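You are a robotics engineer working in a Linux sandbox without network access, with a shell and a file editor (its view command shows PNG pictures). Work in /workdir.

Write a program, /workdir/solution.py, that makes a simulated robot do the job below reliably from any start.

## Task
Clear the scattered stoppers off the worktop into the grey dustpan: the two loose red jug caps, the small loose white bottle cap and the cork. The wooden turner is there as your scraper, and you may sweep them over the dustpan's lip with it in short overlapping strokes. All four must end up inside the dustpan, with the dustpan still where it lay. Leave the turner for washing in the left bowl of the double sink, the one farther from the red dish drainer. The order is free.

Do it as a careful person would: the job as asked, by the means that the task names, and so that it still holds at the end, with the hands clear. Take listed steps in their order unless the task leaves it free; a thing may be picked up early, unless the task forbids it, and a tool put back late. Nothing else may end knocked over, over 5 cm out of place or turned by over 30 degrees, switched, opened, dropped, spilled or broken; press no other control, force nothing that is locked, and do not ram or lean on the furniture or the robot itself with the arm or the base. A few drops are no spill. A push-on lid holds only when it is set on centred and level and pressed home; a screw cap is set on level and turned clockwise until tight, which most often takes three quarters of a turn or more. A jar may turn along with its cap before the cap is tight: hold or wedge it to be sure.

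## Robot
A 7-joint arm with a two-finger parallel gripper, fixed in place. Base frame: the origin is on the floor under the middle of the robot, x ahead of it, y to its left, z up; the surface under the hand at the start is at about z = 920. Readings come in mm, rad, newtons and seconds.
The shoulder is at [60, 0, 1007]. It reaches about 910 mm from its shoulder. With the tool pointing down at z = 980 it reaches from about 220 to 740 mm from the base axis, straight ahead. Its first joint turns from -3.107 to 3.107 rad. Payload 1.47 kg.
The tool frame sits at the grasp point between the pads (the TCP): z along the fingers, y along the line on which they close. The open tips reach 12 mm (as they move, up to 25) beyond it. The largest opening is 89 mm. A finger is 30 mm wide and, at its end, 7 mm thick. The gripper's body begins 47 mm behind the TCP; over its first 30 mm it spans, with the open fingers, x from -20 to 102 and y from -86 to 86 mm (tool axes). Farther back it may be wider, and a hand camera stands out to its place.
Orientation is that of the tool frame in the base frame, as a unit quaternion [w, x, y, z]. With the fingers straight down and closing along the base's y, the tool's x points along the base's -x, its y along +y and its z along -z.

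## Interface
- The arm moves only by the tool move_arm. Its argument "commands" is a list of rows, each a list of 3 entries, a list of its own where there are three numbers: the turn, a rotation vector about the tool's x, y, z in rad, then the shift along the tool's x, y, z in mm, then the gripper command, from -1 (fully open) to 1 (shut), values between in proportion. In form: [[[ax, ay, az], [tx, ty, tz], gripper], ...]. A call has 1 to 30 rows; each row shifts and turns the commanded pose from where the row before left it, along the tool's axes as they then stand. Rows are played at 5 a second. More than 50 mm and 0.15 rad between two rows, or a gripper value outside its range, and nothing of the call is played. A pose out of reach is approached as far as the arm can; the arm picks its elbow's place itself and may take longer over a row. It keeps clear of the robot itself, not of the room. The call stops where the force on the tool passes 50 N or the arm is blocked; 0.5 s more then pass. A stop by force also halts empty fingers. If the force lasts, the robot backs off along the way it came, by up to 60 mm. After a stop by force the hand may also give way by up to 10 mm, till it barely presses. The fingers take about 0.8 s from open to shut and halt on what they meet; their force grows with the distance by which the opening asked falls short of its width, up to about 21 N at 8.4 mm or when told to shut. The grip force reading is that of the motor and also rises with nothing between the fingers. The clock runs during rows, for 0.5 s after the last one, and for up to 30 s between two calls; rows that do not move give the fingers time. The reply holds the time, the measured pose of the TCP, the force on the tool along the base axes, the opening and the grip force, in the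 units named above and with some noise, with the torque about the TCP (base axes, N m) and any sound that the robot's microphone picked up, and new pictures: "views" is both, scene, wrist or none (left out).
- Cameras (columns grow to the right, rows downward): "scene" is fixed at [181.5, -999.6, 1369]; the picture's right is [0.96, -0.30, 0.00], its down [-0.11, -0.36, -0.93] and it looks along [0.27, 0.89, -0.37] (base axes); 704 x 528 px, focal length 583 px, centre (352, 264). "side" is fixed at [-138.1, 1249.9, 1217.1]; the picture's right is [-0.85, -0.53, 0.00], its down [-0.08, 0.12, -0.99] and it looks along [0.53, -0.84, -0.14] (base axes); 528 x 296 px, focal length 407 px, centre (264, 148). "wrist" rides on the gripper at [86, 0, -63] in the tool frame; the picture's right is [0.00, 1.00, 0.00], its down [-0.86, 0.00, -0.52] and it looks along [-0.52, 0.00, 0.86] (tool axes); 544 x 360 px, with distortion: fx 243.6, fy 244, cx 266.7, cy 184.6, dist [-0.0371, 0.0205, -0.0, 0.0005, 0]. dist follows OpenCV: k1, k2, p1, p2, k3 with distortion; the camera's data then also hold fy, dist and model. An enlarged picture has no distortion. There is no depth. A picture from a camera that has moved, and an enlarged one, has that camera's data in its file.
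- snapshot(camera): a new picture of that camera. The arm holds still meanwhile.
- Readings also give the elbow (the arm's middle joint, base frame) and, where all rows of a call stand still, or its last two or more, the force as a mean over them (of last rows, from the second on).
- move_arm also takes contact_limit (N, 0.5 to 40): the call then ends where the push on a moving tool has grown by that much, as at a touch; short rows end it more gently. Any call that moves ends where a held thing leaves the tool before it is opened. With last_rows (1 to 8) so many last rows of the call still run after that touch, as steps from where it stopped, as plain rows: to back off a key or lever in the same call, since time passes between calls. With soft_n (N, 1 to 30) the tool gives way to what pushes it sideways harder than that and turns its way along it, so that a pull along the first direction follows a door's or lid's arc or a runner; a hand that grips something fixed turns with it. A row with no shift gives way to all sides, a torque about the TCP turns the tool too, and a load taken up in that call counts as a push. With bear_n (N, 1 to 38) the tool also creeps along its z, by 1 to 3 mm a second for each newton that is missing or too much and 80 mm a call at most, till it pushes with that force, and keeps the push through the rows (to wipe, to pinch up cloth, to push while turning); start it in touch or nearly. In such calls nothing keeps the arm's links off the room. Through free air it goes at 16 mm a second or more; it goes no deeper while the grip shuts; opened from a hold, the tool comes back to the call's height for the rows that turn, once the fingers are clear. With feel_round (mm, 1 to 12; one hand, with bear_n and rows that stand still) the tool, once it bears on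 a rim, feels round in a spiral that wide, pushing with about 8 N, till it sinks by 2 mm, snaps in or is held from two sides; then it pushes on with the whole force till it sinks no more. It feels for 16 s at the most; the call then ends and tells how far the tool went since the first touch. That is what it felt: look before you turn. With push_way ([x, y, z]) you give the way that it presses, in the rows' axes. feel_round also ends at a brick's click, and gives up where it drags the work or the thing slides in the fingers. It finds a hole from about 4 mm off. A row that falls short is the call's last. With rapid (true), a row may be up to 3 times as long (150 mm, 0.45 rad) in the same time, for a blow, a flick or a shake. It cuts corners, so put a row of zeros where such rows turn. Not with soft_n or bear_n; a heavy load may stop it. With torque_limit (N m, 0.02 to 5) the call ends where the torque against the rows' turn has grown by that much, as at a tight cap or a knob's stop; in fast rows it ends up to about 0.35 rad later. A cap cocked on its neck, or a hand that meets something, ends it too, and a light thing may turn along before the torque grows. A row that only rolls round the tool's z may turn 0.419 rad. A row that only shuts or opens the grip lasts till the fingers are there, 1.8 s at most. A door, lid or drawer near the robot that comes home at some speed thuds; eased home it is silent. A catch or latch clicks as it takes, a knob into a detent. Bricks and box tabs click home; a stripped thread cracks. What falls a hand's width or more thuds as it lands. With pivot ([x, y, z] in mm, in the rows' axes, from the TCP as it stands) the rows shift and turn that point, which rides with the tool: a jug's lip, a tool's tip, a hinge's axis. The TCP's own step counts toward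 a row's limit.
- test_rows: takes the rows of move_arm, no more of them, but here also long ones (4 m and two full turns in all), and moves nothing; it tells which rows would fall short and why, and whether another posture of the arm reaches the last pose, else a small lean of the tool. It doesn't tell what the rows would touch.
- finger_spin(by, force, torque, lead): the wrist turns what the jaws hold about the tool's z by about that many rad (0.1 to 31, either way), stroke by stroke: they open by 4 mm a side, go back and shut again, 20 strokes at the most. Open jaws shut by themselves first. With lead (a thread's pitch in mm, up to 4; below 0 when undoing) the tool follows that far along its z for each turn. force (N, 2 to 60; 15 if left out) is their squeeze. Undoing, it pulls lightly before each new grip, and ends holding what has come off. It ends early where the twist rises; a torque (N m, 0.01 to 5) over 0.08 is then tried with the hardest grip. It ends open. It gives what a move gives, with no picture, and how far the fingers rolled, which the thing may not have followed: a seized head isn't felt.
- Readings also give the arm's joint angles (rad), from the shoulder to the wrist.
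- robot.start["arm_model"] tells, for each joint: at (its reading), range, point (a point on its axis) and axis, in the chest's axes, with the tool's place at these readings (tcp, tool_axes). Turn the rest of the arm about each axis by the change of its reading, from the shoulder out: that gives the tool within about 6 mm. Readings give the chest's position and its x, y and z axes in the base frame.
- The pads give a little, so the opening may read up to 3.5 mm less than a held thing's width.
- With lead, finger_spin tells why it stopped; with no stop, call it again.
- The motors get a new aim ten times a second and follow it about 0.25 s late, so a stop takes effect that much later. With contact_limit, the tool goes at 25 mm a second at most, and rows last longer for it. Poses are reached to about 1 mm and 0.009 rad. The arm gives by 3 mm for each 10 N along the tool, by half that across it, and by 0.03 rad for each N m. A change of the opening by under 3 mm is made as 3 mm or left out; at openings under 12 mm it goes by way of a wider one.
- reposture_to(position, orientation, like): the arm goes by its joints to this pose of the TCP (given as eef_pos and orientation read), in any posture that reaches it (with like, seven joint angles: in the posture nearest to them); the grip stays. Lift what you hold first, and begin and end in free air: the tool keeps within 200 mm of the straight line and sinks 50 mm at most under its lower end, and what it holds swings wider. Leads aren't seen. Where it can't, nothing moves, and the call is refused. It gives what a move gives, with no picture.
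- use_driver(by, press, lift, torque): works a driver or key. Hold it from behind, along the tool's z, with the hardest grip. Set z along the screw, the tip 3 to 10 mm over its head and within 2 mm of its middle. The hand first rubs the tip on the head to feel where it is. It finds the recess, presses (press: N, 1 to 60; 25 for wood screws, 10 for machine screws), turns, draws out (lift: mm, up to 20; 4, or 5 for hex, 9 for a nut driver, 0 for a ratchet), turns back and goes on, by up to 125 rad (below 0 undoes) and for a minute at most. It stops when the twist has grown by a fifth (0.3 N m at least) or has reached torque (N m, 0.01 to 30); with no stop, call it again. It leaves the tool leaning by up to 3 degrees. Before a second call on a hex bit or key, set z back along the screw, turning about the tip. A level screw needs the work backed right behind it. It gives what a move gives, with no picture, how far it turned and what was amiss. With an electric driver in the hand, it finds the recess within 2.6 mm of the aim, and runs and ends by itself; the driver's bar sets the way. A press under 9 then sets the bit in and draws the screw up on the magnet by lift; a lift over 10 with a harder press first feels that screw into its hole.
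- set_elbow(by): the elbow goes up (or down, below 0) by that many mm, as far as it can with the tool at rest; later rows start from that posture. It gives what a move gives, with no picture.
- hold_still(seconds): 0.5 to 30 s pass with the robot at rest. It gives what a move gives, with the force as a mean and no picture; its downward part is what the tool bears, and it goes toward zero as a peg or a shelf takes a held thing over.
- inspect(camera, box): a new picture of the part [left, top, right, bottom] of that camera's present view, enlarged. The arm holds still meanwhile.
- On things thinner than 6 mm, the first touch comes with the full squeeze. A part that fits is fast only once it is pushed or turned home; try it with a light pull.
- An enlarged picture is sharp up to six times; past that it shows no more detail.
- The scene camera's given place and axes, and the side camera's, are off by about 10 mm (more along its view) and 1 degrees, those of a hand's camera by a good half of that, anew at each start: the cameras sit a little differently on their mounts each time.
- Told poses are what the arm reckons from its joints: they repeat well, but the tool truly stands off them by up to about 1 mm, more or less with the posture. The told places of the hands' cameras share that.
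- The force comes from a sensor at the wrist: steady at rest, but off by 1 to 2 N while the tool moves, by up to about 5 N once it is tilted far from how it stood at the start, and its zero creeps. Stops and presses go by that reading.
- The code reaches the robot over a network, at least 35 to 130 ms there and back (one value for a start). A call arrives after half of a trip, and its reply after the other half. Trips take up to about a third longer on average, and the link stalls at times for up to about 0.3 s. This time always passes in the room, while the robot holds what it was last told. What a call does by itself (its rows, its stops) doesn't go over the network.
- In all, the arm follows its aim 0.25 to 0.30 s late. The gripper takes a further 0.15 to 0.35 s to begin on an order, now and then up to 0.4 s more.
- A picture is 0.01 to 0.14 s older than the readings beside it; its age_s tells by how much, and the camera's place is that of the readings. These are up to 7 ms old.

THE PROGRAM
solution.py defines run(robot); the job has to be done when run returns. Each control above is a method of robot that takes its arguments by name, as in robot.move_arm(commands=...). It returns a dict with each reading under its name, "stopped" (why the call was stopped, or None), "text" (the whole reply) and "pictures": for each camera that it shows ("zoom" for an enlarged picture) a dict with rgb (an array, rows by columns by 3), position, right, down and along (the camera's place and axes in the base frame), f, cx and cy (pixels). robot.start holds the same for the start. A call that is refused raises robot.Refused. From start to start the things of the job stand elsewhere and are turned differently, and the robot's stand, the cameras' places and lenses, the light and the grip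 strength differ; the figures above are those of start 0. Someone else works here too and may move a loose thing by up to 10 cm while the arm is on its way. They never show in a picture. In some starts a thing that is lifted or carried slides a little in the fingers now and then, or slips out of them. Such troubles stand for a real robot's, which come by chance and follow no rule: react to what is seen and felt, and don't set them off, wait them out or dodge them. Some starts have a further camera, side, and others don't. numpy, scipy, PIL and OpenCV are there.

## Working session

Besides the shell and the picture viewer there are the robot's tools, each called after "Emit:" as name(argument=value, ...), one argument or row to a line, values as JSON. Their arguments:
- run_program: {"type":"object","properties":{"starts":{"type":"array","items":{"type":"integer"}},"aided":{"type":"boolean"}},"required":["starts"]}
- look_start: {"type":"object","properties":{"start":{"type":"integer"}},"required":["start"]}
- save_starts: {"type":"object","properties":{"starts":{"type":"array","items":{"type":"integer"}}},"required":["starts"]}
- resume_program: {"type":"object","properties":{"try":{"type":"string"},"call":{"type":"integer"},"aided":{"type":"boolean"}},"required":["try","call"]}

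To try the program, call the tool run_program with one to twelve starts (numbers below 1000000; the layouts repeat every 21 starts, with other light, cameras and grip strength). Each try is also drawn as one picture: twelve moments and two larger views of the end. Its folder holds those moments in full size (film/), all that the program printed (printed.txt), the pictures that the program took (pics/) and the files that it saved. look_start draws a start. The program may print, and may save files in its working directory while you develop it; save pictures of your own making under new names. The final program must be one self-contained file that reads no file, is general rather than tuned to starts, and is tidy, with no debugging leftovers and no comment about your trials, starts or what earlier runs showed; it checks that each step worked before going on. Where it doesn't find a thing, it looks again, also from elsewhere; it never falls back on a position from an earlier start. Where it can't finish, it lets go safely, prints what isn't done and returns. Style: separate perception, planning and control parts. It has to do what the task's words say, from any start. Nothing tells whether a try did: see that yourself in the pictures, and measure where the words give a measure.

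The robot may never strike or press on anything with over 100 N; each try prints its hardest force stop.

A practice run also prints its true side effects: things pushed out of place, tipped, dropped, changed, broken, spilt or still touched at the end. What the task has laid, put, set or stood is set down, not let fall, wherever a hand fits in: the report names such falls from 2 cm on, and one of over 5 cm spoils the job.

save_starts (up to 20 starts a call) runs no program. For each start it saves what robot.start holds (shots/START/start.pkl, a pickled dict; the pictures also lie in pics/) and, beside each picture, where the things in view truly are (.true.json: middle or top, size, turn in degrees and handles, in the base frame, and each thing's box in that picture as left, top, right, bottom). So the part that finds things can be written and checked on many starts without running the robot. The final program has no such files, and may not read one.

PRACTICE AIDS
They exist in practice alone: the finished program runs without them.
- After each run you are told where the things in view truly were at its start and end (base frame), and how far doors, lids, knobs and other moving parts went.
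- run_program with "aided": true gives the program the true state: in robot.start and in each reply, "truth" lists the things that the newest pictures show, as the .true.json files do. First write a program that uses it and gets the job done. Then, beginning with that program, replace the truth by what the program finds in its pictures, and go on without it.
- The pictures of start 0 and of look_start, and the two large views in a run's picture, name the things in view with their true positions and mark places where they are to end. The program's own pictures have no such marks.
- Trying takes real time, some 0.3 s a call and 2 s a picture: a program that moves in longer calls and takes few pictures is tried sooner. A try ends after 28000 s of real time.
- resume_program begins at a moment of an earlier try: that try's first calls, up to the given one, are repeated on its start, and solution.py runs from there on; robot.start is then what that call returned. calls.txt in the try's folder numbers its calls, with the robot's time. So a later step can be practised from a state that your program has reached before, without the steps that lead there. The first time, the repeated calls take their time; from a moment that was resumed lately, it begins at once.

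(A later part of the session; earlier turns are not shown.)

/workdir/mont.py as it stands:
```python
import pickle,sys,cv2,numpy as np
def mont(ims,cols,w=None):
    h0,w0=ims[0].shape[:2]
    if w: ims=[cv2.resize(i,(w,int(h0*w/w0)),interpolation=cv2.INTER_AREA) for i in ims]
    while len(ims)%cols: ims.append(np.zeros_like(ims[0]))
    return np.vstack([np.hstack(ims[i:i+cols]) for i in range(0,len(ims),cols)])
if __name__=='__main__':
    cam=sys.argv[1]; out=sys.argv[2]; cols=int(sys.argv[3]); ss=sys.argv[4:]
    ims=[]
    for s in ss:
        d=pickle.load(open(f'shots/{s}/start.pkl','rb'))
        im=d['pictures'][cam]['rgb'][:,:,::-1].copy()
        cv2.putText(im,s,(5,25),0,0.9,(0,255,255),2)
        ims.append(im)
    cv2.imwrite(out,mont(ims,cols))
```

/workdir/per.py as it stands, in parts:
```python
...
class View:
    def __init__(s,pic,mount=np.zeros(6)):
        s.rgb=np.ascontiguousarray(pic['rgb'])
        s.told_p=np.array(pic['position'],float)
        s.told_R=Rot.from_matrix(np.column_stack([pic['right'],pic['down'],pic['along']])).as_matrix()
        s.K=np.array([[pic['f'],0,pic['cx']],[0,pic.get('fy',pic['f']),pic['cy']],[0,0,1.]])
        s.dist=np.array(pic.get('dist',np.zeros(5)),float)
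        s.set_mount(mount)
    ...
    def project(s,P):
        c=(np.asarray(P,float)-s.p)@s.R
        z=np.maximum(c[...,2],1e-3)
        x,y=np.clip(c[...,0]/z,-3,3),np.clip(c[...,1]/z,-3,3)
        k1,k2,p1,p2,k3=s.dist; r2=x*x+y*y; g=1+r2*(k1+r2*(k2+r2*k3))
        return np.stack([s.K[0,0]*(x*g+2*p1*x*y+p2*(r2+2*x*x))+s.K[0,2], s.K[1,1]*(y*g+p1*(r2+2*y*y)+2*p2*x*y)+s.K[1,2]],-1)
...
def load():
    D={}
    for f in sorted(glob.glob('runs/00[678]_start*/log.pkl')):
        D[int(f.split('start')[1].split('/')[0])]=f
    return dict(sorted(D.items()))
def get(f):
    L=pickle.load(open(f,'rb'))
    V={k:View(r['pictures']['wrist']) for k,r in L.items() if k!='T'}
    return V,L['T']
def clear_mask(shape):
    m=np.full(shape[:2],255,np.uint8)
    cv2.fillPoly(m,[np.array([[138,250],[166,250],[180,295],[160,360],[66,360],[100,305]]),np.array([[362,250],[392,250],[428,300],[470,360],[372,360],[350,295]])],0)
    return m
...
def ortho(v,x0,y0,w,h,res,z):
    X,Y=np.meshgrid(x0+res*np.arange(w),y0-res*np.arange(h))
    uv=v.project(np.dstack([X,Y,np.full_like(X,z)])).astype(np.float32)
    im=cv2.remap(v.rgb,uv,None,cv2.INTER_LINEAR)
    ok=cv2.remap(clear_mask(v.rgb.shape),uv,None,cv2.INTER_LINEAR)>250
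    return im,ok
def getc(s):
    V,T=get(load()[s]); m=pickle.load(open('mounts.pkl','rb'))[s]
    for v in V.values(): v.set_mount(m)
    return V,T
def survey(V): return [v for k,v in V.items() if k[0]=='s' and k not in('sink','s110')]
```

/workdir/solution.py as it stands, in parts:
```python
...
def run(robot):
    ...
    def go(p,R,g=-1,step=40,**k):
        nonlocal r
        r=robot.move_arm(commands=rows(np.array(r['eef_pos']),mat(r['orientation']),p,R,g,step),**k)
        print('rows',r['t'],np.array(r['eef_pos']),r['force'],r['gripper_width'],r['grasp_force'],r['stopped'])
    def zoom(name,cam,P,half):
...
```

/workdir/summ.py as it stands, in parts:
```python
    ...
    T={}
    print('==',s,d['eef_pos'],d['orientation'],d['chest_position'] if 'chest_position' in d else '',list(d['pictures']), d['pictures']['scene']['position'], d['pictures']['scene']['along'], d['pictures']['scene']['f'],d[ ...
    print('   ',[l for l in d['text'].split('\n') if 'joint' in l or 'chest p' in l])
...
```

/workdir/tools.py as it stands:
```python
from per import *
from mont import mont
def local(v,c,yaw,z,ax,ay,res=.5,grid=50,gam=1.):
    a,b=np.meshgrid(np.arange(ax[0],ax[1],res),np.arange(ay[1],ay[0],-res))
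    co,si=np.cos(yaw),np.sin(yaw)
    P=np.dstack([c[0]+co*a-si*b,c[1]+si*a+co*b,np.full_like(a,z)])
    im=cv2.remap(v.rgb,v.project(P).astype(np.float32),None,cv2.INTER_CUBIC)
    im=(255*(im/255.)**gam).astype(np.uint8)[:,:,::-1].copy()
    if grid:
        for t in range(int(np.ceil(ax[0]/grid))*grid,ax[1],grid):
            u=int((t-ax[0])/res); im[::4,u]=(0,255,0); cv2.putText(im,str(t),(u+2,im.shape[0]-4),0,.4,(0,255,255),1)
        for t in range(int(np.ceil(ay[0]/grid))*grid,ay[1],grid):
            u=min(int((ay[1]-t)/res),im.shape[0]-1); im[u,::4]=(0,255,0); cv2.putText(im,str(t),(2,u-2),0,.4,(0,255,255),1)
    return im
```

View /workdir/v/a.png

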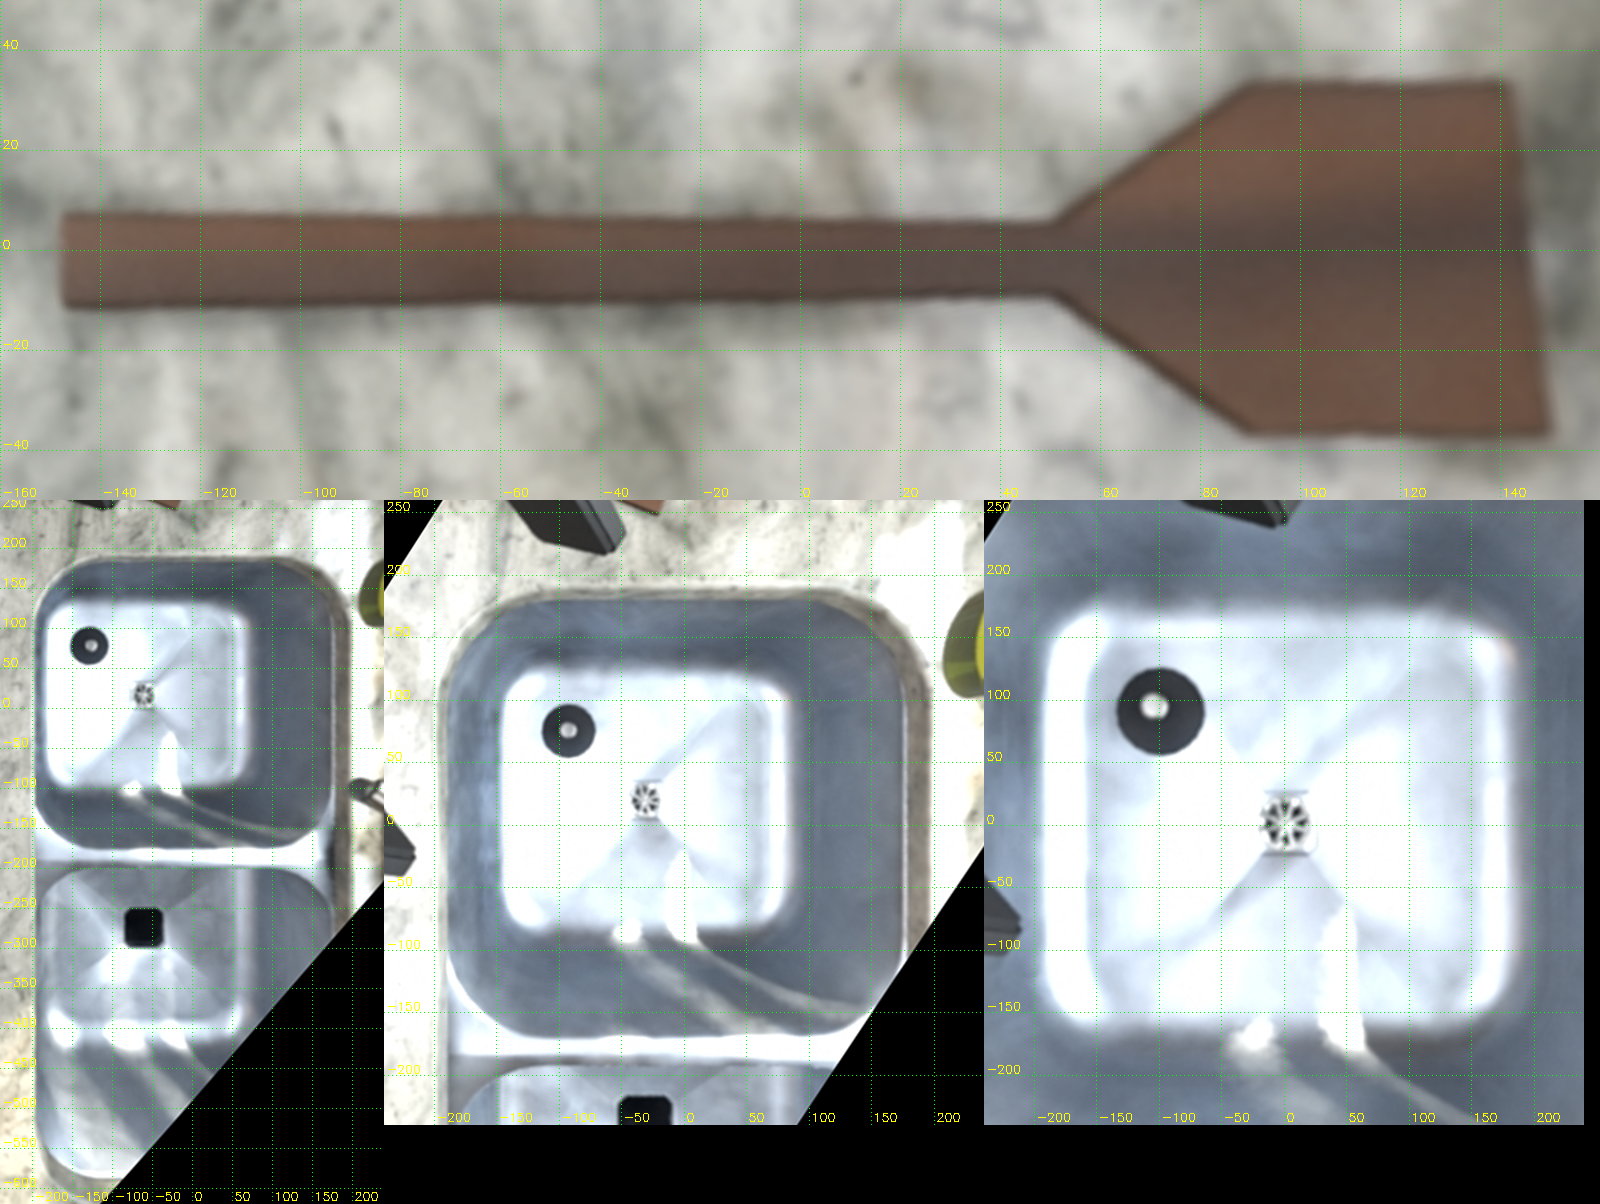

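```bash
cd /workdir; python3 - <<'E'
from tools import *
np.set_printoptions(precision=0,suppress=True,linewidth=200)
def feat(rgb):
    l=np.log(rgb.astype(float)+12); return np.stack([l.mean(-1),l[...,0]-l[...,1],l[...,1]-l[...,2]],-1)*100
def samp(V,P):
    out=[]
    for v in V:
        uv=v.project(P).astype(np.float32)[None]
        ok=cv2.remap(clear_mask(v.rgb.shape),uv,None,cv2.INTER_NEAREST)[0]>0
        out.append(feat(cv2.remap(v.rgb,uv,None,cv2.INTER_LINEAR)[0])[ok])
    return np.vstack(out)
def loc(o,pts,dy=0):
    y=np.radians(o['yaw']+dy); c=o.get('centre',o.get('top')); pts=np.array(pts,float)
    return np.c_[c[0]+np.cos(y)*pts[:,0]-np.sin(y)*pts[:,1],c[1]+np.sin(y)*pts[:,0]+np.cos(y)*pts[:,1],920+pts[:,2]]
def g(xs,ys,z): return [(x,y,z) for x in xs for y in ys]
print('start | class: L, R-G, G-B (10/50/90 pct)')
for s in [0,1,3,5,7,10,11,13,15,20]:
    V,T=getc(s); S=survey(V)
    white=[o for k,o in T.items() if k.startswith('lid32')][0]; red=[o for k,o in T.items() if k.startswith('lid45')][0]
    ring=lambda r,z:[(r*np.cos(a),r*np.sin(a),z) for a in np.arange(0,6.28,.3)]
    C={'top':loc(white,ring(40,0)+ring(60,0)),'white':loc(white,ring(8,16)),'red':loc(red,ring(10,14)),'cork':loc(T['bottle cork'],ring(4,30)),'ck_top':loc(T['bottle cork'],ring(40,0)),
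     'turner':loc(T['wooden turner'],g(range(-140,130,10),[0],7),90),'pan':loc(T['dustpan'],g(range(-10,110,20),range(-80,81,20),2)),'lip':loc(T['dustpan'],g([140,155],range(-80,81,20),2)),'pan_top':loc(T['dustpan'],g([190,200],range(-80,81,20),0)+g([-120,-150],[-60,60],0)),
     'sink':loc(T['left sink bowl'],g(range(-140,141,30),range(-140,141,30),0))}
    line=[]
    for k,P in C.items():
        f=samp(S,P); p=np.percentile(f,[10,50,90],axis=0)
        line.append('%s %d %d[%d,%d] %d[%d,%d]'%(k,p[1,0],p[1,1],p[0,1],p[2,1],p[1,2],p[0,2],p[2,2]))
    print(s,' | '.join(line))
E
```

```text
start | class: L, R-G, G-B (10/50/90 pct)
0 top 517 1[0,2] 5[1,7] | white 546 -2[-2,-1] 0[0,0] | red 442 89[66,111] -5[-6,-4] | cork 493 21[20,21] 34[32,35] | ck_top 504 2[0,4] 8[2,10] | turner 457 15[10,22] 8[4,15] | pan 469 0[-1,0] -3[-4,-2] | lip 405 0[-1,0] -1[-3,0] | pan_top 459 11[10,13] 25[22,27] | sink 514 -6[-8,0] -7[-11,0]
1 top 516 5[4,6] 7[4,8] | white 548 2[1,2] 1[1,2] | red 441 95[86,100] -3[-5,-1] | cork 479 26[25,26] 37[36,37] | ck_top 498 7[5,10] 9[5,17] | turner 480 16[10,24] 7[3,14] | pan 480 2[1,3] -1[-2,0] | lip 403 3[1,5] 0[-1,1] | pan_top 473 12[10,14] 19[15,23] | sink 512 -1[-4,0] -5[-9,0]
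3 top 506 0[-1,2] 5[3,8] | white 538 -3[-3,-2] 0[0,0] | red 429 97[81,111] -5[-5,-3] | cork 477 19[18,20] 35[34,36] | ck_top 491 1[-1,3] 8[3,10] | turner 455 13[4,20] 7[2,14] | pan 462 -2[-3,-1] -2[-3,0] | lip 403 -1[-3,0] -1[-2,0] | pan_top 467 5[3,8] 16[12,24] | sink 508 -7[-10,-3] -6[-11,-2]
5 top 530 3[2,4] 8[6,10] | white 558 0[0,0] 0[0,3] | red 449 86[79,92] -1[-1,0] | cork 499 21[21,23] 38[37,40] | ck_top 509 3[0,6] 11[5,14] | turner 463 17[8,25] 12[5,19] | pan 482 1[0,2] 0[0,2] | lip 404 3[1,4] 1[1,3] | pan_top 473 14[8,16] 29[17,31] | sink 510 -4[-7,0] -3[-7,0]
7 top 525 5[3,7] 8[4,10] | white 556 1[0,2] 2[0,3] | red 461 79[58,97] -1[-3,-1] | cork 483 25[24,26] 39[37,40] | ck_top 485 9[7,11] 15[12,20] | turner 500 13[7,23] 7[4,14] | pan 466 3[2,4] 0[0,3] | lip 409 3[3,5] 1[0,3] | pan_top 472 12[10,16] 21[15,27] | sink 503 -1[-4,1] -2[-8,1]
10 top 523 2[0,4] 3[1,5] | white 547 0[0,0] 0[-1,0] | red 460 65[22,82] -5[-7,0] | cork 475 23[21,25] 33[27,34] | ck_top 475 9[7,10] 15[13,18] | turner 479 12[2,22] 4[-1,12] | pan 471 0[-1,1] -3[-5,-2] | lip 395 1[0,4] -2[-6,0] | pan_top 465 13[8,15] 22[15,26] | sink 509 -4[-8,0] -7[-12,0]
11 top 515 2[1,3] 7[5,9] | white 546 0[-1,0] 1[0,2] | red 442 92[91,94] -3[-4,-3] | cork 489 20[18,22] 37[33,38] | ck_top 504 4[0,6] 11[2,15] | turner 461 17[9,23] 10[5,16] | pan 456 0[0,2] 0[-1,1] | lip 381 2[0,4] 0[-2,4] | pan_top 444 13[10,15] 27[24,29] | sink 503 -4[-7,0] -4[-9,0]
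13 top 525 0[-2,1] 5[3,7] | white 549 -2[-2,0] 0[0,0] | red 455 73[62,84] -4[-6,-2] | cork 504 16[11,18] 33[16,37] | ck_top 520 0[-3,3] 7[0,12] | turner 458 16[5,20] 11[4,14] | pan 480 -2[-4,-1] -2[-3,0] | lip 420 -2[-4,0] -1[-3,1] | pan_top 488 4[2,5] 16[12,20] | sink 517 -7[-11,-1] -5[-10,0]
15 top 536 2[1,4] 4[3,7] | white 558 0[0,0] 0[0,0] | red 472 84[82,85] -4[-5,-3] | cork 504 21[21,22] 35[34,36] | ck_top 518 6[4,8] 11[9,14] | turner 478 16[9,24] 8[2,15] | pan 493 0[0,1] -2[-3,-1] | lip 418 1[0,2] 0[-1,0] | pan_top 476 13[10,15] 23[17,28] | sink 522 -4[-7,0] -6[-10,0]
20 top 523 0[0,1] 4[3,7] | white 555 -2[-3,0] 0[0,0] | red 449 86[84,87] -5[-6,-4] | cork 496 19[17,20] 33[30,35] | ck_top 498 3[-1,27] 8[0,11] | turner 454 17[13,21] 10[7,14] | pan 470 -1[-2,0] -2[-3,0] | lip 401 0[-1,1] 0[-3,1] | pan_top 466 13[6,18] 25[16,28] | sink 515 -6[-9,0] -6[-10,0]
```

```bash
cd /workdir; cat > t1.py <<'E'
from tools import *
import warnings; warnings.simplefilter('ignore')
def mask_hand(v,mount):
    return clear_mask(v.rgb.shape)
ims=[]
for s in [0,2,7,10,15,20]:
    V,T=getc(s); t=time.time()
    S=[ortho(v,-250,950,650,950,2,920) for v in survey(V)]
    B=[]
    for im,ok in S:
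        g=np.log(im.astype(np.float32).mean(-1)+12)
        ok=cv2.erode(ok.astype(np.uint8),np.ones((9,9)))>0
        d=cv2.GaussianBlur(g,(0,0),1)-cv2.GaussianBlur(g,(0,0),3)
        d=np.clip(d,-.02,.02)*ok
        B.append((d,cv2.GaussianBlur(d*d,(0,0),5),ok))
    best=np.zeros(ok.shape,np.float32)
    for i in range(len(B)):
        for j in range(i):
            n=cv2.GaussianBlur(B[i][0]*B[j][0],(0,0),5)/np.sqrt((B[i][1]+2e-6)*(B[j][1]+2e-6))
            best=np.maximum(best,n*(B[i][2]&B[j][2]))
    print(time.time()-t)
    A=np.array([np.where(ok[...,None],im,np.nan) for im,ok in S]); med=np.nan_to_num(np.nanmedian(A,0))[:,:,::-1]
    med[...,1]=np.where(best>.6,med[...,1]*.6+100,med[...,1])
    ims.append(cv2.resize(med.astype(np.uint8),None,fx=.75,fy=.75,interpolation=cv2.INTER_AREA))
cv2.imwrite('v/a.png',mont(ims,3))
E
python3 t1.py
```

```text
0.8018014430999756
0.6893963813781738
0.9227426052093506
0.9272878170013428
0.9230618476867676
0.6690032482147217
```

View /workdir/v/a.png

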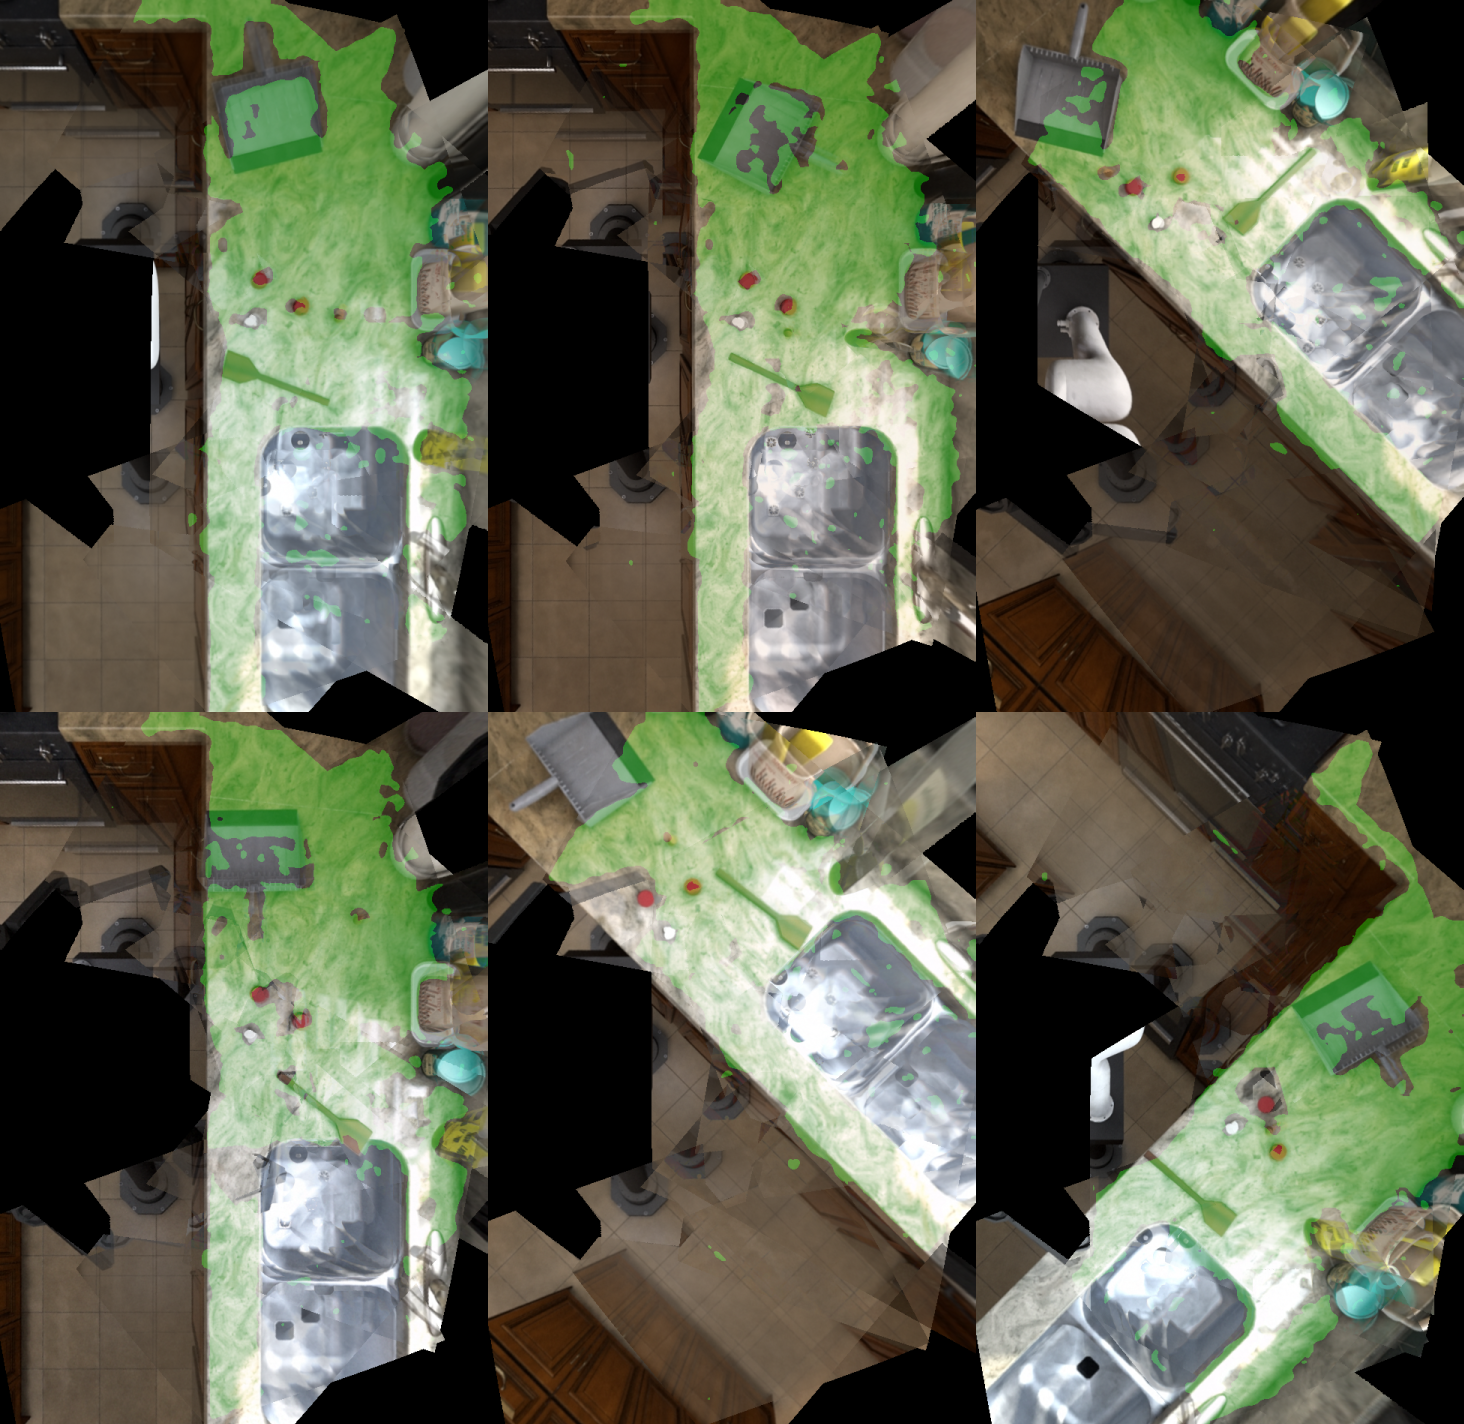

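```bash
mkdir -p /workdir/src; cd /workdir; cat > src/a_shapes.py <<'E'
"""Clear the stoppers into the dustpan and leave the turner in the left sink bowl.

The dustpan may face any way, so each stopper is lifted and set down inside it.
Lengths are in mm and angles in rad.  A hand pose is (x, y, z, heading, lean):
the fingers close along a level line and lean forward, toward the heading.
"""
from dataclasses import dataclass
from itertools import combinations, product

import cv2
import numpy as np
from scipy import ndimage, optimize
from scipy.spatial.transform import Rotation

# ----------------------------------------------------------------------------
# Shapes of the hand and of the things
# ----------------------------------------------------------------------------

TOP = 920.0             # height of the worktop
WIDE_OPEN = 88.8
FINGER_HALF_WIDTH = 16.0

# Colour channels: weights on (lightness, red over green, green over blue).
DARK = (-1.0, 0.0, 0.0)
RED = (0.0, 1.0, -1.0)
TAN = (0.0, 1.0, 1.0)
WHITE = (1.0, 0.0, -1.0)
BLUE = (0.0, -1.0, -1.0)
WOOD = (-0.5, 2.0, -1.0)


def tip_length(opening):
    """How far the fingertips reach past the TCP; they swing on 55 mm links."""
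    return np.sqrt(55.0 ** 2 - (opening / 2 - 9.0) ** 2) - 29.8


def hand_boxes(opening):
    """The hand as boxes [box, (low, high), xyz] in tool axes, fingers first."""
    gap, tip = opening / 2, tip_length(opening)
    links = min(86.0, gap + 50)
    return np.array([
        [(-16, gap, -45), (16, gap + 14, tip)],
        [(-16, -gap - 14, -45), (16, -gap, tip)],
        [(-16, -gap - 28, tip - 70), (16, gap + 28, tip - 44)],
        [(-16, -links, -95), (16, links, tip - 62)],
        [(-27, -52, -90), (27, 52, -47)],
        [(-38, -52, -150), (38, 52, -90)],
        [(-56, -18, -127), (-30, 18, -80)],
        [(30, -18, -125), (110, 18, -47)],
        [(-40, -40, -300), (40, 40, -150)],
    ], float)


def corners(box):
    return np.array(list(product(*box.T)))


def spaced(a, b, step):
    """Points from a to b, at most step apart, both ends included."""
    a, b = np.array(a, float), np.array(b, float)
    return np.linspace(a, b, int(np.ceil(np.linalg.norm(b - a) / step)) + 1)


def edge(points, colour, contrast, foot=None, step=10.0):
    """Samples of a line of (x, y, z) points that has the thing on its left.

    A sample is: top point, foot point, outward normal, colour weights.  The
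    foot is the height at which the outline shows when its wall faces the camera.
    """
    samples = []
    for a, b in zip(points, points[1:]):
        line = spaced(a, b, step)
        normal = np.array([b[1] - a[1], a[0] - b[0], 0.0])
        normal /= np.linalg.norm(normal)
        for top in (line[1:] + line[:-1]) / 2:
            low = top if foot is None else (top[0], top[1], foot)
            samples.append([top, low, normal, np.divide(colour, contrast)])
    return np.array(samples)


def round_edge(top_radius, foot_radius, height, foot, colour, contrast):
    normals = [np.array([np.cos(a), np.sin(a), 0.0]) for a in np.arange(24) * np.pi / 12]
    return np.array([[n * top_radius + (0, 0, height), n * foot_radius + (0, 0, foot),
                      n, np.divide(colour, contrast)] for n in normals])


def rounded_box(half_x, half_y, radius):
    """Closed counter-clockwise outline that starts in the middle of its -y side."""
    points = [(0.0, -half_y, 0.0)]
    for quarter, (sx, sy) in enumerate([(1, -1), (1, 1), (-1, 1), (-1, -1)]):
        for a in (quarter - 1 + np.linspace(0, 1, 6)) * np.pi / 2:
            points.append((sx * (half_x - radius) + radius * np.cos(a),
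                           sy * (half_y - radius) + radius * np.sin(a), 0.0))
    return np.array(points + points[:1])


def wall(points, bottom=0.0, step=8.0):
    """Points that cover the upright wall under a line of (x, y, z) points."""
    return np.vstack([spaced(top, (top[0], top[1], bottom), 1.5 * step)
                      for a, b in zip(points, points[1:]) for top in spaced(a, b, step)])


@dataclass(eq=False)
class Shape:
    name: str
    outline: np.ndarray     # edge samples to fit in the pictures
    level: float            # height at which the outline is sought
    min_score: float
    solid: np.ndarray       # surface points to keep clear of
    width: float = 0.0      # between the fingers
    is_round: bool = False
    blur: float = 3.0       # how far an edge may lie off the outline


def stopper(name, radius, height, outline, level, min_score):
    ring = [(radius * np.cos(a), radius * np.sin(a), height) for a in np.arange(13) * np.pi / 6]
    return Shape(name, outline, level, min_score, wall(ring), 2 * radius, True, 2.0)


RED_CAP = stopper("red cap", 22.3, 14, round_edge(22, 22, 14, 0, RED, 25), 9, 0.6)
WHITE_CAP = stopper("white cap", 16, 16, round_edge(15.5, 15.5, 16, 16, WHITE, 18), 16, 0.5)
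CORK = stopper("cork", 12, 30, round_edge(9.7, 12, 30, 0, TAN, 18), 15, 0.5)
STOPPERS = (RED_CAP, RED_CAP, WHITE_CAP, CORK)

# The turner's x runs from its handle to its blade.
TURNER_RIM = [(x, y, 6) for x, y in [(-148, -9.5), (51, -7), (90, -34), (146, -34), (146, 34),
                                     (90, 34), (51, 7), (-148, 9.5), (-148, -9.5)]]
TURNER = Shape("turner", edge(TURNER_RIM, WOOD, 25, foot=0), 5, 0.55, wall(TURNER_RIM), 15.0)

# The dustpan's x runs from its handle to its dark lip.
PAN_RIM = [(158, 122, 4), (5, 122, 52), (-47, 122, 49), (-47, -122, 49), (5, -122, 52),
           (158, -122, 4)]
PAN_HANDLE = [(-47, 11, 52), (-171, 10, 58), (-171, -10, 58), (-47, -11, 52)]
PAN_LIP = [(124, -120, 3), (170, -120, 1), (170, 120, 1), (124, 120, 3), (124, -120, 3)]
PAN_FLOOR = (-44.0, 124.0, 119.0)   # back, front, half width
DUSTPAN = Shape(
    "dustpan",
    np.vstack([edge(PAN_LIP, DARK, 35), edge(PAN_RIM, BLUE, 15, foot=0, step=16),
               edge(PAN_HANDLE, BLUE, 15, step=16)]),
    2, 0.5,
    np.vstack([wall(PAN_RIM), wall(np.add(PAN_HANDLE, (0, 0, 6)), bottom=40),
               spaced((-35, -118, 49), (-35, 118, 49), 8)]))

# The left bowl's x runs from the worktop's front edge to the wall, and the
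# other bowl lies on its -y side.
BOWL_DEPTH = 210.0
BOWL_RIM = rounded_box(192, 184, 85)
SINK_RIM = np.vstack([[(192, -480, 0)], BOWL_RIM[7:19], [(-192, -480, 0)]])
BOWL = Shape(
    "left sink bowl", edge(SINK_RIM, BLUE, 10, step=16), -8, 0.4,
    np.vstack([wall(rounded_box(180, 170, 75), bottom=-BOWL_DEPTH, step=12),
               wall(rounded_box(230, 220, 95), bottom=-1, step=20)]),
    blur=8.0)


@dataclass(eq=False)
class Thing:
    shape: Shape
    xy: np.ndarray
    yaw: float = 0.0
    score: float = 0.0
    z: float = TOP          # of its underside

    def axes(self):
        c, s = np.cos(self.yaw), np.sin(self.yaw)
        return np.array([[c, -s, 0.0], [s, c, 0.0], [0.0, 0.0, 1.0]])

    def world(self, points):
        return np.asarray(points, float) @ self.axes().T + (*self.xy, self.z)

    def local(self, xy):
        return (np.asarray(xy, float) - self.xy) @ self.axes()[:2, :2]


E
cat > src/b_perception.py <<'E'
# ----------------------------------------------------------------------------
# Perception
# ----------------------------------------------------------------------------

def tool_frame(reading):
    w, x, y, z = reading["orientation"]
    return np.array(reading["eef_pos"], float), Rotation.from_quat([x, y, z, w]).as_matrix()


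class View:
    """A picture of the hand camera, with its geometry and colour channels."""

    def __init__(self, picture, reading, mount):
        self.rgb = np.ascontiguousarray(picture["rgb"])
        self.told_place = np.array(picture["position"], float)
        self.told_axes = Rotation.from_matrix(np.column_stack(
            [picture["right"], picture["down"], picture["along"]])).as_matrix()
        self.lens = np.array([[picture["f"], 0, picture["cx"]],
                              [0, picture.get("fy", picture["f"]), picture["cy"]], [0, 0, 1.0]])
        self.dist = np.array(picture.get("dist", np.zeros(5)), float)
        tcp, axes = tool_frame(reading)
        self.fingers = [corners(box + [[-3], [3]]) @ axes.T + tcp
                        for box in hand_boxes(reading["gripper_width"])[:3]]
        red, green, blue = cv2.split(100 * np.log(self.rgb.astype(np.float32) + 12))
        self.colour = cv2.merge([(red + green + blue) / 3, red - green, green - blue])
        self.remount(mount)
        self.mask_fingers()

    def remount(self, mount):
        """Correct the told pose by a turn (0:3) and a shift (3:6) in camera axes."""
        self.axes = self.told_axes @ Rotation.from_rotvec(mount[:3]).as_matrix()
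        self.place = self.told_place + self.told_axes @ mount[3:]

    def mask_fingers(self):
        self.unhidden = np.full(self.rgb.shape[:2], 255, np.uint8)
        for finger in self.fingers:
            cv2.fillConvexPoly(self.unhidden, cv2.convexHull(self.pixels(finger).astype(np.int32)), 0)

    def pixels(self, points):
        local = (points - self.place) @ self.axes
        x, y = (np.clip(local[..., i] / np.maximum(local[..., 2], 1.0), -3, 3) for i in (0, 1))
        k1, k2, p1, p2, k3 = self.dist
        r2 = x * x + y * y
        gain = 1 + r2 * (k1 + r2 * (k2 + r2 * k3))
        u = x * gain + 2 * p1 * x * y + p2 * (r2 + 2 * x * x)
        v = y * gain + 2 * p2 * x * y + p1 * (r2 + 2 * y * y)
        return np.stack([self.lens[0, 0] * u + self.lens[0, 2],
                         self.lens[1, 1] * v + self.lens[1, 2]], -1).astype(np.float32)

    def rays(self, pixels):
        flat = cv2.undistortPoints(np.reshape(pixels, (-1, 1, 2)), self.lens, self.dist)
        return np.c_[flat.reshape(-1, 2), np.ones(len(flat))]

    def cast(self, rays, z):
        """Where rays in camera axes meet a level plane."""
        way = rays @ self.axes.T
        return self.place[:2] + way[:, :2] * ((z - self.place[2]) / way[:, 2:])

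    def sample(self, points):
        """Colours at a 2-D array of points, and which of them are in sight."""
        pixels = self.pixels(points)
        return (cv2.remap(self.colour, pixels, None, cv2.INTER_LINEAR),
                cv2.remap(self.unhidden, pixels, None, cv2.INTER_LINEAR) == 255)


def match_worktop(views):
    """Rays to the same specks of the worktop: (view, rays, view, rays) for each pair."""
    sift, matcher = cv2.SIFT_create(1200, contrastThreshold=0.015), cv2.BFMatcher()
    found = []
    for view in views:
        keys, marks = sift.detectAndCompute(cv2.cvtColor(view.rgb, cv2.COLOR_RGB2GRAY), view.unhidden)
        if len(keys) >= 30:
            rays = view.rays([key.pt for key in keys])
            found.append((view, rays, marks, view.cast(rays, TOP).astype(np.float32)))
    pairs = []
    for (view_a, rays_a, marks_a, xy_a), (view_b, rays_b, marks_b, xy_b) in combinations(found, 2):
        near = np.hypot(*(xy_a[:, None, i] - xy_b[None, :, i] for i in (0, 1))) < 35
        best_two = matcher.knnMatch(marks_a, marks_b, 2, mask=near.astype(np.uint8))
        good = [m[0] for m in best_two if len(m) == 2 and m[0].distance < min(0.7 * m[1].distance, 250)]
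        if len(good) < 12:
            continue
        a, b = np.array([(m.queryIdx, m.trainIdx) for m in good]).T
        agree = cv2.estimateAffine2D(xy_a[a], xy_b[b], ransacReprojThreshold=1.5)[1].ravel() > 0
        if agree.sum() >= 12:
            some = np.flatnonzero(agree)[::1 + agree.sum() // 60]
            pairs.append((view_a, rays_a[a[some]], view_b, rays_b[b[some]]))
    return pairs


def calibrate(views):
    """Find how the camera sits on its mount, so that the views agree on the worktop."""
    pairs = match_worktop(views)
    usual = np.array([0.01, 0.01, 0.01, 5.0, 5.0, 5.0])

    def misfit(mount):
        for view in views:
            view.remount(mount)
        return np.concatenate([mount / usual] + [(a.cast(rays_a, TOP) - b.cast(rays_b, TOP)).ravel()
                                                 for a, rays_a, b, rays_b in pairs])

    mount = optimize.least_squares(misfit, np.zeros(6), loss="soft_l1", x_scale=usual).x
    for view in views:
        view.remount(mount)
        view.mask_fingers()
    return mount


class Grid:
    """A level raster; columns run along x and rows along y."""

    def __init__(self, low, high, step):
        self.low, self.step = np.array(low, float), step
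        self.xy = np.dstack(np.meshgrid(*(np.arange(a, b, step) for a, b in zip(low, high))))

    def look(self, view, z):
        return view.sample(np.dstack([self.xy, np.full(self.xy.shape[:2], z)]))

    def disc(self, radius):
        size = 2 * int(round(radius / self.step)) + 1
        return cv2.getStructuringElement(cv2.MORPH_ELLIPSE, (size, size))

    def fill(self, polygon):
        mask = np.zeros(self.xy.shape[:2], np.uint8)
        cells = np.round((polygon[:, :2] - self.low) / self.step).astype(np.int32)
        return cv2.fillPoly(mask, [cells], 1) > 0

    def grown(self, mask, by):
        change = cv2.dilate if by > 0 else cv2.erode
        return change(mask.astype(np.uint8), self.disc(abs(by))) > 0


def outline_score(thing, views):
    """Mean contrast (-1 to 1) across the thing's outline, over the views that show it."""
    top, foot, normal, colour = thing.shape.outline.transpose(1, 0, 2)
    top, foot, normal = thing.world(top), thing.world(foot), normal @ thing.axes().T
    offsets = thing.shape.blur * np.array([0.6, 1.3, 2.4, -0.6, -1.3, -2.4])[:, None, None]
    total, seen = 0.0, 0
    for view in views:
        facing = ((view.place - top) * normal).sum(1, keepdims=True) > 0
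        values, ok = view.sample(np.where(facing, foot, top) + offsets * normal)
        ok = ok.all(0)
        if ok.mean() > 0.3:
            values = (values * colour).sum(2)[:, ok]
            total += np.tanh(values[3:] - values[:3]).mean(0).sum()
            seen += ok.sum()
    return total / max(seen, 0.75 * len(top))


def refine(thing, views):
    """Move the thing to where its outline fits the views best."""
    reach = np.abs(thing.shape.outline[:, 0]).max()
    count = 2 if thing.shape.is_round else 3
    views = [view for view in views if outline_score(thing, [view]) != 0]

    def moved(by):
        return Thing(thing.shape, thing.xy + by[:2], thing.yaw + by[2:].sum() / reach, z=thing.z)

    fit = optimize.minimize(
        lambda by: -outline_score(moved(by), views), np.zeros(count), method="Nelder-Mead",
        options={"initial_simplex": 2 * thing.shape.blur * np.eye(count + 1, count, -1),
                 "xatol": 0.3, "fatol": 0.01})
    best = moved(fit.x)
    best.score = -fit.fun
    return best


def edge_field(views, grid, z, colour, blur):
    """Saturated colour gradient on a level plane, as a mean over the views."""
    total, seen = 0.0, 0.0
    for view in views:
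        values, ok = grid.look(view, z)
        ok = grid.grown(ok, -2 * blur)
        smooth = cv2.GaussianBlur(values @ colour.astype(np.float32), (0, 0), 0.8 * blur / grid.step)
        slope = np.array(np.gradient(smooth, grid.step / (3 * blur)))[::-1]
        total = total + ok * slope / np.sqrt(1 + (slope ** 2).sum(0))
        seen = seen + ok
    return (total / np.maximum(seen, 1)).astype(np.float32)


def find(shape, views, grid, z=TOP, allowed=None, tries=6):
    """Things of that shape which the views show on the grid, the best first."""
    outline = shape.outline[(shape.outline[:, 3] == shape.outline[0, 3]).all(1)]
    field = edge_field(views, grid, z + shape.level, outline[0, 3], shape.blur)
    half = int(np.linalg.norm(outline[:, 0, :2], axis=1).max() / grid.step) + 2
    yaws = np.zeros(1) if shape.is_round else np.radians(np.arange(-180, 180, 4))
    best, best_yaw = np.full(field.shape[1:], -np.inf), np.zeros(field.shape[1:])
    for yaw in yaws:
        axes = Thing(shape, np.zeros(2), yaw).axes()
        columns, rows = np.round(outline[:, 0] @ axes.T / grid.step + half).astype(int).T[:2]
        votes = 0.0
        for part, inward in zip(field, -(outline[:, 2] @ axes.T).T):
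            kernel = np.zeros((2 * half + 1, 2 * half + 1), np.float32)
            np.add.at(kernel, (rows, columns), inward)
            votes = votes + cv2.filter2D(part, -1, kernel, borderType=cv2.BORDER_CONSTANT)
        best_yaw[votes > best] = yaw
        best = np.maximum(best, votes)
    peaks = best == ndimage.maximum_filter(best, int(30 / grid.step))
    guesses = [Thing(shape, xy, yaw, votes, z) for xy, yaw, votes
               in zip(grid.xy[peaks], best_yaw[peaks], best[peaks]) if votes > 0]
    guesses = [guess for guess in sorted(guesses, key=lambda guess: -guess.score)[:200]
               if allowed is None or allowed(guess)]
    things = []
    for thing in sorted((refine(guess, views) for guess in guesses[:tries]), key=lambda t: -t.score):
        if thing.score >= shape.min_score and all(distance(thing, other) > 25 for other in things):
            things.append(thing)
    return things


def distance(a, b):
    return float(np.linalg.norm(a.xy - b.xy))


E
cat > ev1.py <<'E'
import sys,pickle,time
exec(open('src/a_shapes.py').read()+open('src/b_perception.py').read())
import per
np.set_printoptions(precision=1,suppress=True,linewidth=200)
M=pickle.load(open('mounts.pkl','rb'))
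def views(s):
    L=pickle.load(open(per.load()[s],'rb'))
    return {k:View(r['pictures']['wrist'],r.get('pose',r),M[s][:6]) for k,r in L.items() if k!='T'},L['T']
def truth(T):
    G={RED_CAP:[],WHITE_CAP:[],CORK:[]}
    for k,o in T.items():
        c=np.array(o.get('centre',o.get('top'))[:2]); y=np.radians(o.get('yaw',0))
        if k.startswith('lid45'): G[RED_CAP].append(Thing(RED_CAP,c))
        if k.startswith('lid32'): G[WHITE_CAP].append(Thing(WHITE_CAP,c))
        if k=='bottle cork': G[CORK].append(Thing(CORK,c))
        if k=='dustpan': G[DUSTPAN]=[Thing(DUSTPAN,c,y)]
        if k=='wooden turner': G[TURNER]=[Thing(TURNER,c,y+np.pi/2)]
        if k=='left sink bowl': G[BOWL]=[Thing(BOWL,c,y+np.pi/2)]
    return G
def report(F,G):
    hit=[];false=[]
    for f in F:
        g=min(G,key=lambda g:distance(f,g)); dy=np.degrees((f.yaw-g.yaw+np.pi)%(2*np.pi)-np.pi)
        if distance(f,g)<25 and abs(dy)<15: hit.append('%.2f/%.0f'%(f.score,distance(f,g))+('' if f.shape.is_round else '/%.0fd'%dy))
        else: false.append(f.score)
    return '%-10s F%.2f'%(' '.join(hit[:len(G)]) or 'MISS',max(false,default=0))
if __name__=='__main__':
  for sh in (RED_CAP,WHITE_CAP,CORK,TURNER,DUSTPAN,BOWL): sh.min_score=0
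  for s in per.load():
    V,T=views(s); G=truth(T); S=per.survey(V); t=time.time()
    out=[]
    for sh in (RED_CAP,WHITE_CAP,CORK,TURNER,DUSTPAN,BOWL):
        grid=Grid((-250,-900),(1050,1000),2.5 if sh.is_round else 4)
        out.append(sh.name[:4]+' '+report(find(sh,S,grid),G[sh]))
    print('%2d'%s,' | '.join(out),'%.0fs'%(time.time()-t))
E
python3 ev1.py
```

```text
 0 red  0.91/2 0.89/2 F0.31 | whit 0.93/1     F0.73 | cork MISS       F0.77 | turn 0.91/2/0d  F0.57 | dust 0.88/1/1d  F0.53 | left 0.72/11/0d F0.72 9s
 1 red  0.97/1 0.94/0 F0.35 | whit 0.99/1     F0.67 | cork 0.93/1     F0.64 | turn 0.92/2/0d  F0.52 | dust 0.87/1/1d  F0.49 | left 0.75/14/1d F0.76 8s
 2 red  0.95/2 0.93/2 F0.33 | whit 0.96/1     F0.60 | cork 0.91/2     F0.80 | turn 0.89/2/0d  F0.57 | dust 0.84/4/-0d F0.50 | left 0.78/10/0d F0.80 8s
 3 red  0.93/1 0.89/2 F0.31 | whit 0.96/1     F0.66 | cork 0.86/1     F0.50 | turn 0.89/1/-0d F0.54 | dust 0.84/2/0d  F0.52 | left 0.89/7/0d  F0.78 8s
 4 red  0.95/1 0.94/1 F0.34 | whit 0.97/2     F0.73 | cork MISS       F0.77 | turn 0.91/2/-0d F0.59 | dust 0.87/2/1d  F0.50 | left 0.74/8/-0d F0.76 9s
 5 red  0.97/1 0.94/1 F0.39 | whit 0.97/1     F0.61 | cork MISS       F0.44 | turn 0.93/1/-0d F0.58 | dust 0.85/2/-1d F0.47 | left 0.80/10/0d F0.80 8s
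 7 red  0.91/3 0.86/2 F0.31 | whit 0.89/2     F0.77 | cork 0.83/2     F0.62 | turn 0.85/4/-1d F0.60 | dust 0.89/3/-0d F0.61 | left 0.78/16/1d F0.78 9s
10 red  0.95/1 0.87/1 F0.27 | whit 0.97/1     F0.69 | cork MISS       F0.59 | turn 0.78/2/0d  F0.62 | dust 0.86/3/-1d F0.59 | left 0.72/11/0d F0.72 10s
11 red  0.95/1 0.85/0 F0.31 | whit 0.93/1     F0.70 | cork MISS       F0.69 | turn 0.86/1/-1d F0.58 | dust 0.81/2/-0d F0.55 | left 0.82/9/1d  F0.78 9s
13 red  0.94/4 0.91/3 F0.26 | whit 0.95/2     F0.79 | cork MISS       F0.60 | turn 0.92/3/0d  F0.73 | dust 0.91/3/-0d F0.50 | left 0.77/10/0d F0.70 7s
14 red  0.82/1 0.79/1 F0.33 | whit 0.85/1     F0.68 | cork MISS       F0.62 | turn 0.95/1/-0d F0.55 | dust 0.83/2/1d  F0.52 | left 0.78/10/0d F0.78 9s
15 red  0.95/2 0.93/2 F0.35 | whit 0.89/1     F0.70 | cork MISS       F0.61 | turn 0.89/1/0d  F0.63 | dust 0.84/3/0d  F0.56 | left 0.68/13/0d F0.60 7s
16 red  0.93/1 0.88/2 F0.31 | whit 0.94/2     F0.82 | cork 0.88/2     F0.56 | turn 0.82/1/0d  F0.65 | dust 0.89/2/-0d F0.60 | left 0.75/12/1d F0.76 7s
17 red  0.88/1 0.85/2 F0.22 | whit 0.94/1     F0.64 | cork 0.76/1     F0.67 | turn 0.90/2/0d  F0.76 | dust 0.72/2/-0d F0.35 | left 0.79/8/-0d F0.75 9s
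20 red  0.96/3 0.90/3 F0.36 | whit 0.92/2     F0.65 | cork 0.82/2     F0.66 | turn 0.94/2/0d  F0.67 | dust 0.88/5/0d  F0.52 | left 0.78/12/1d F0.73 9s
```

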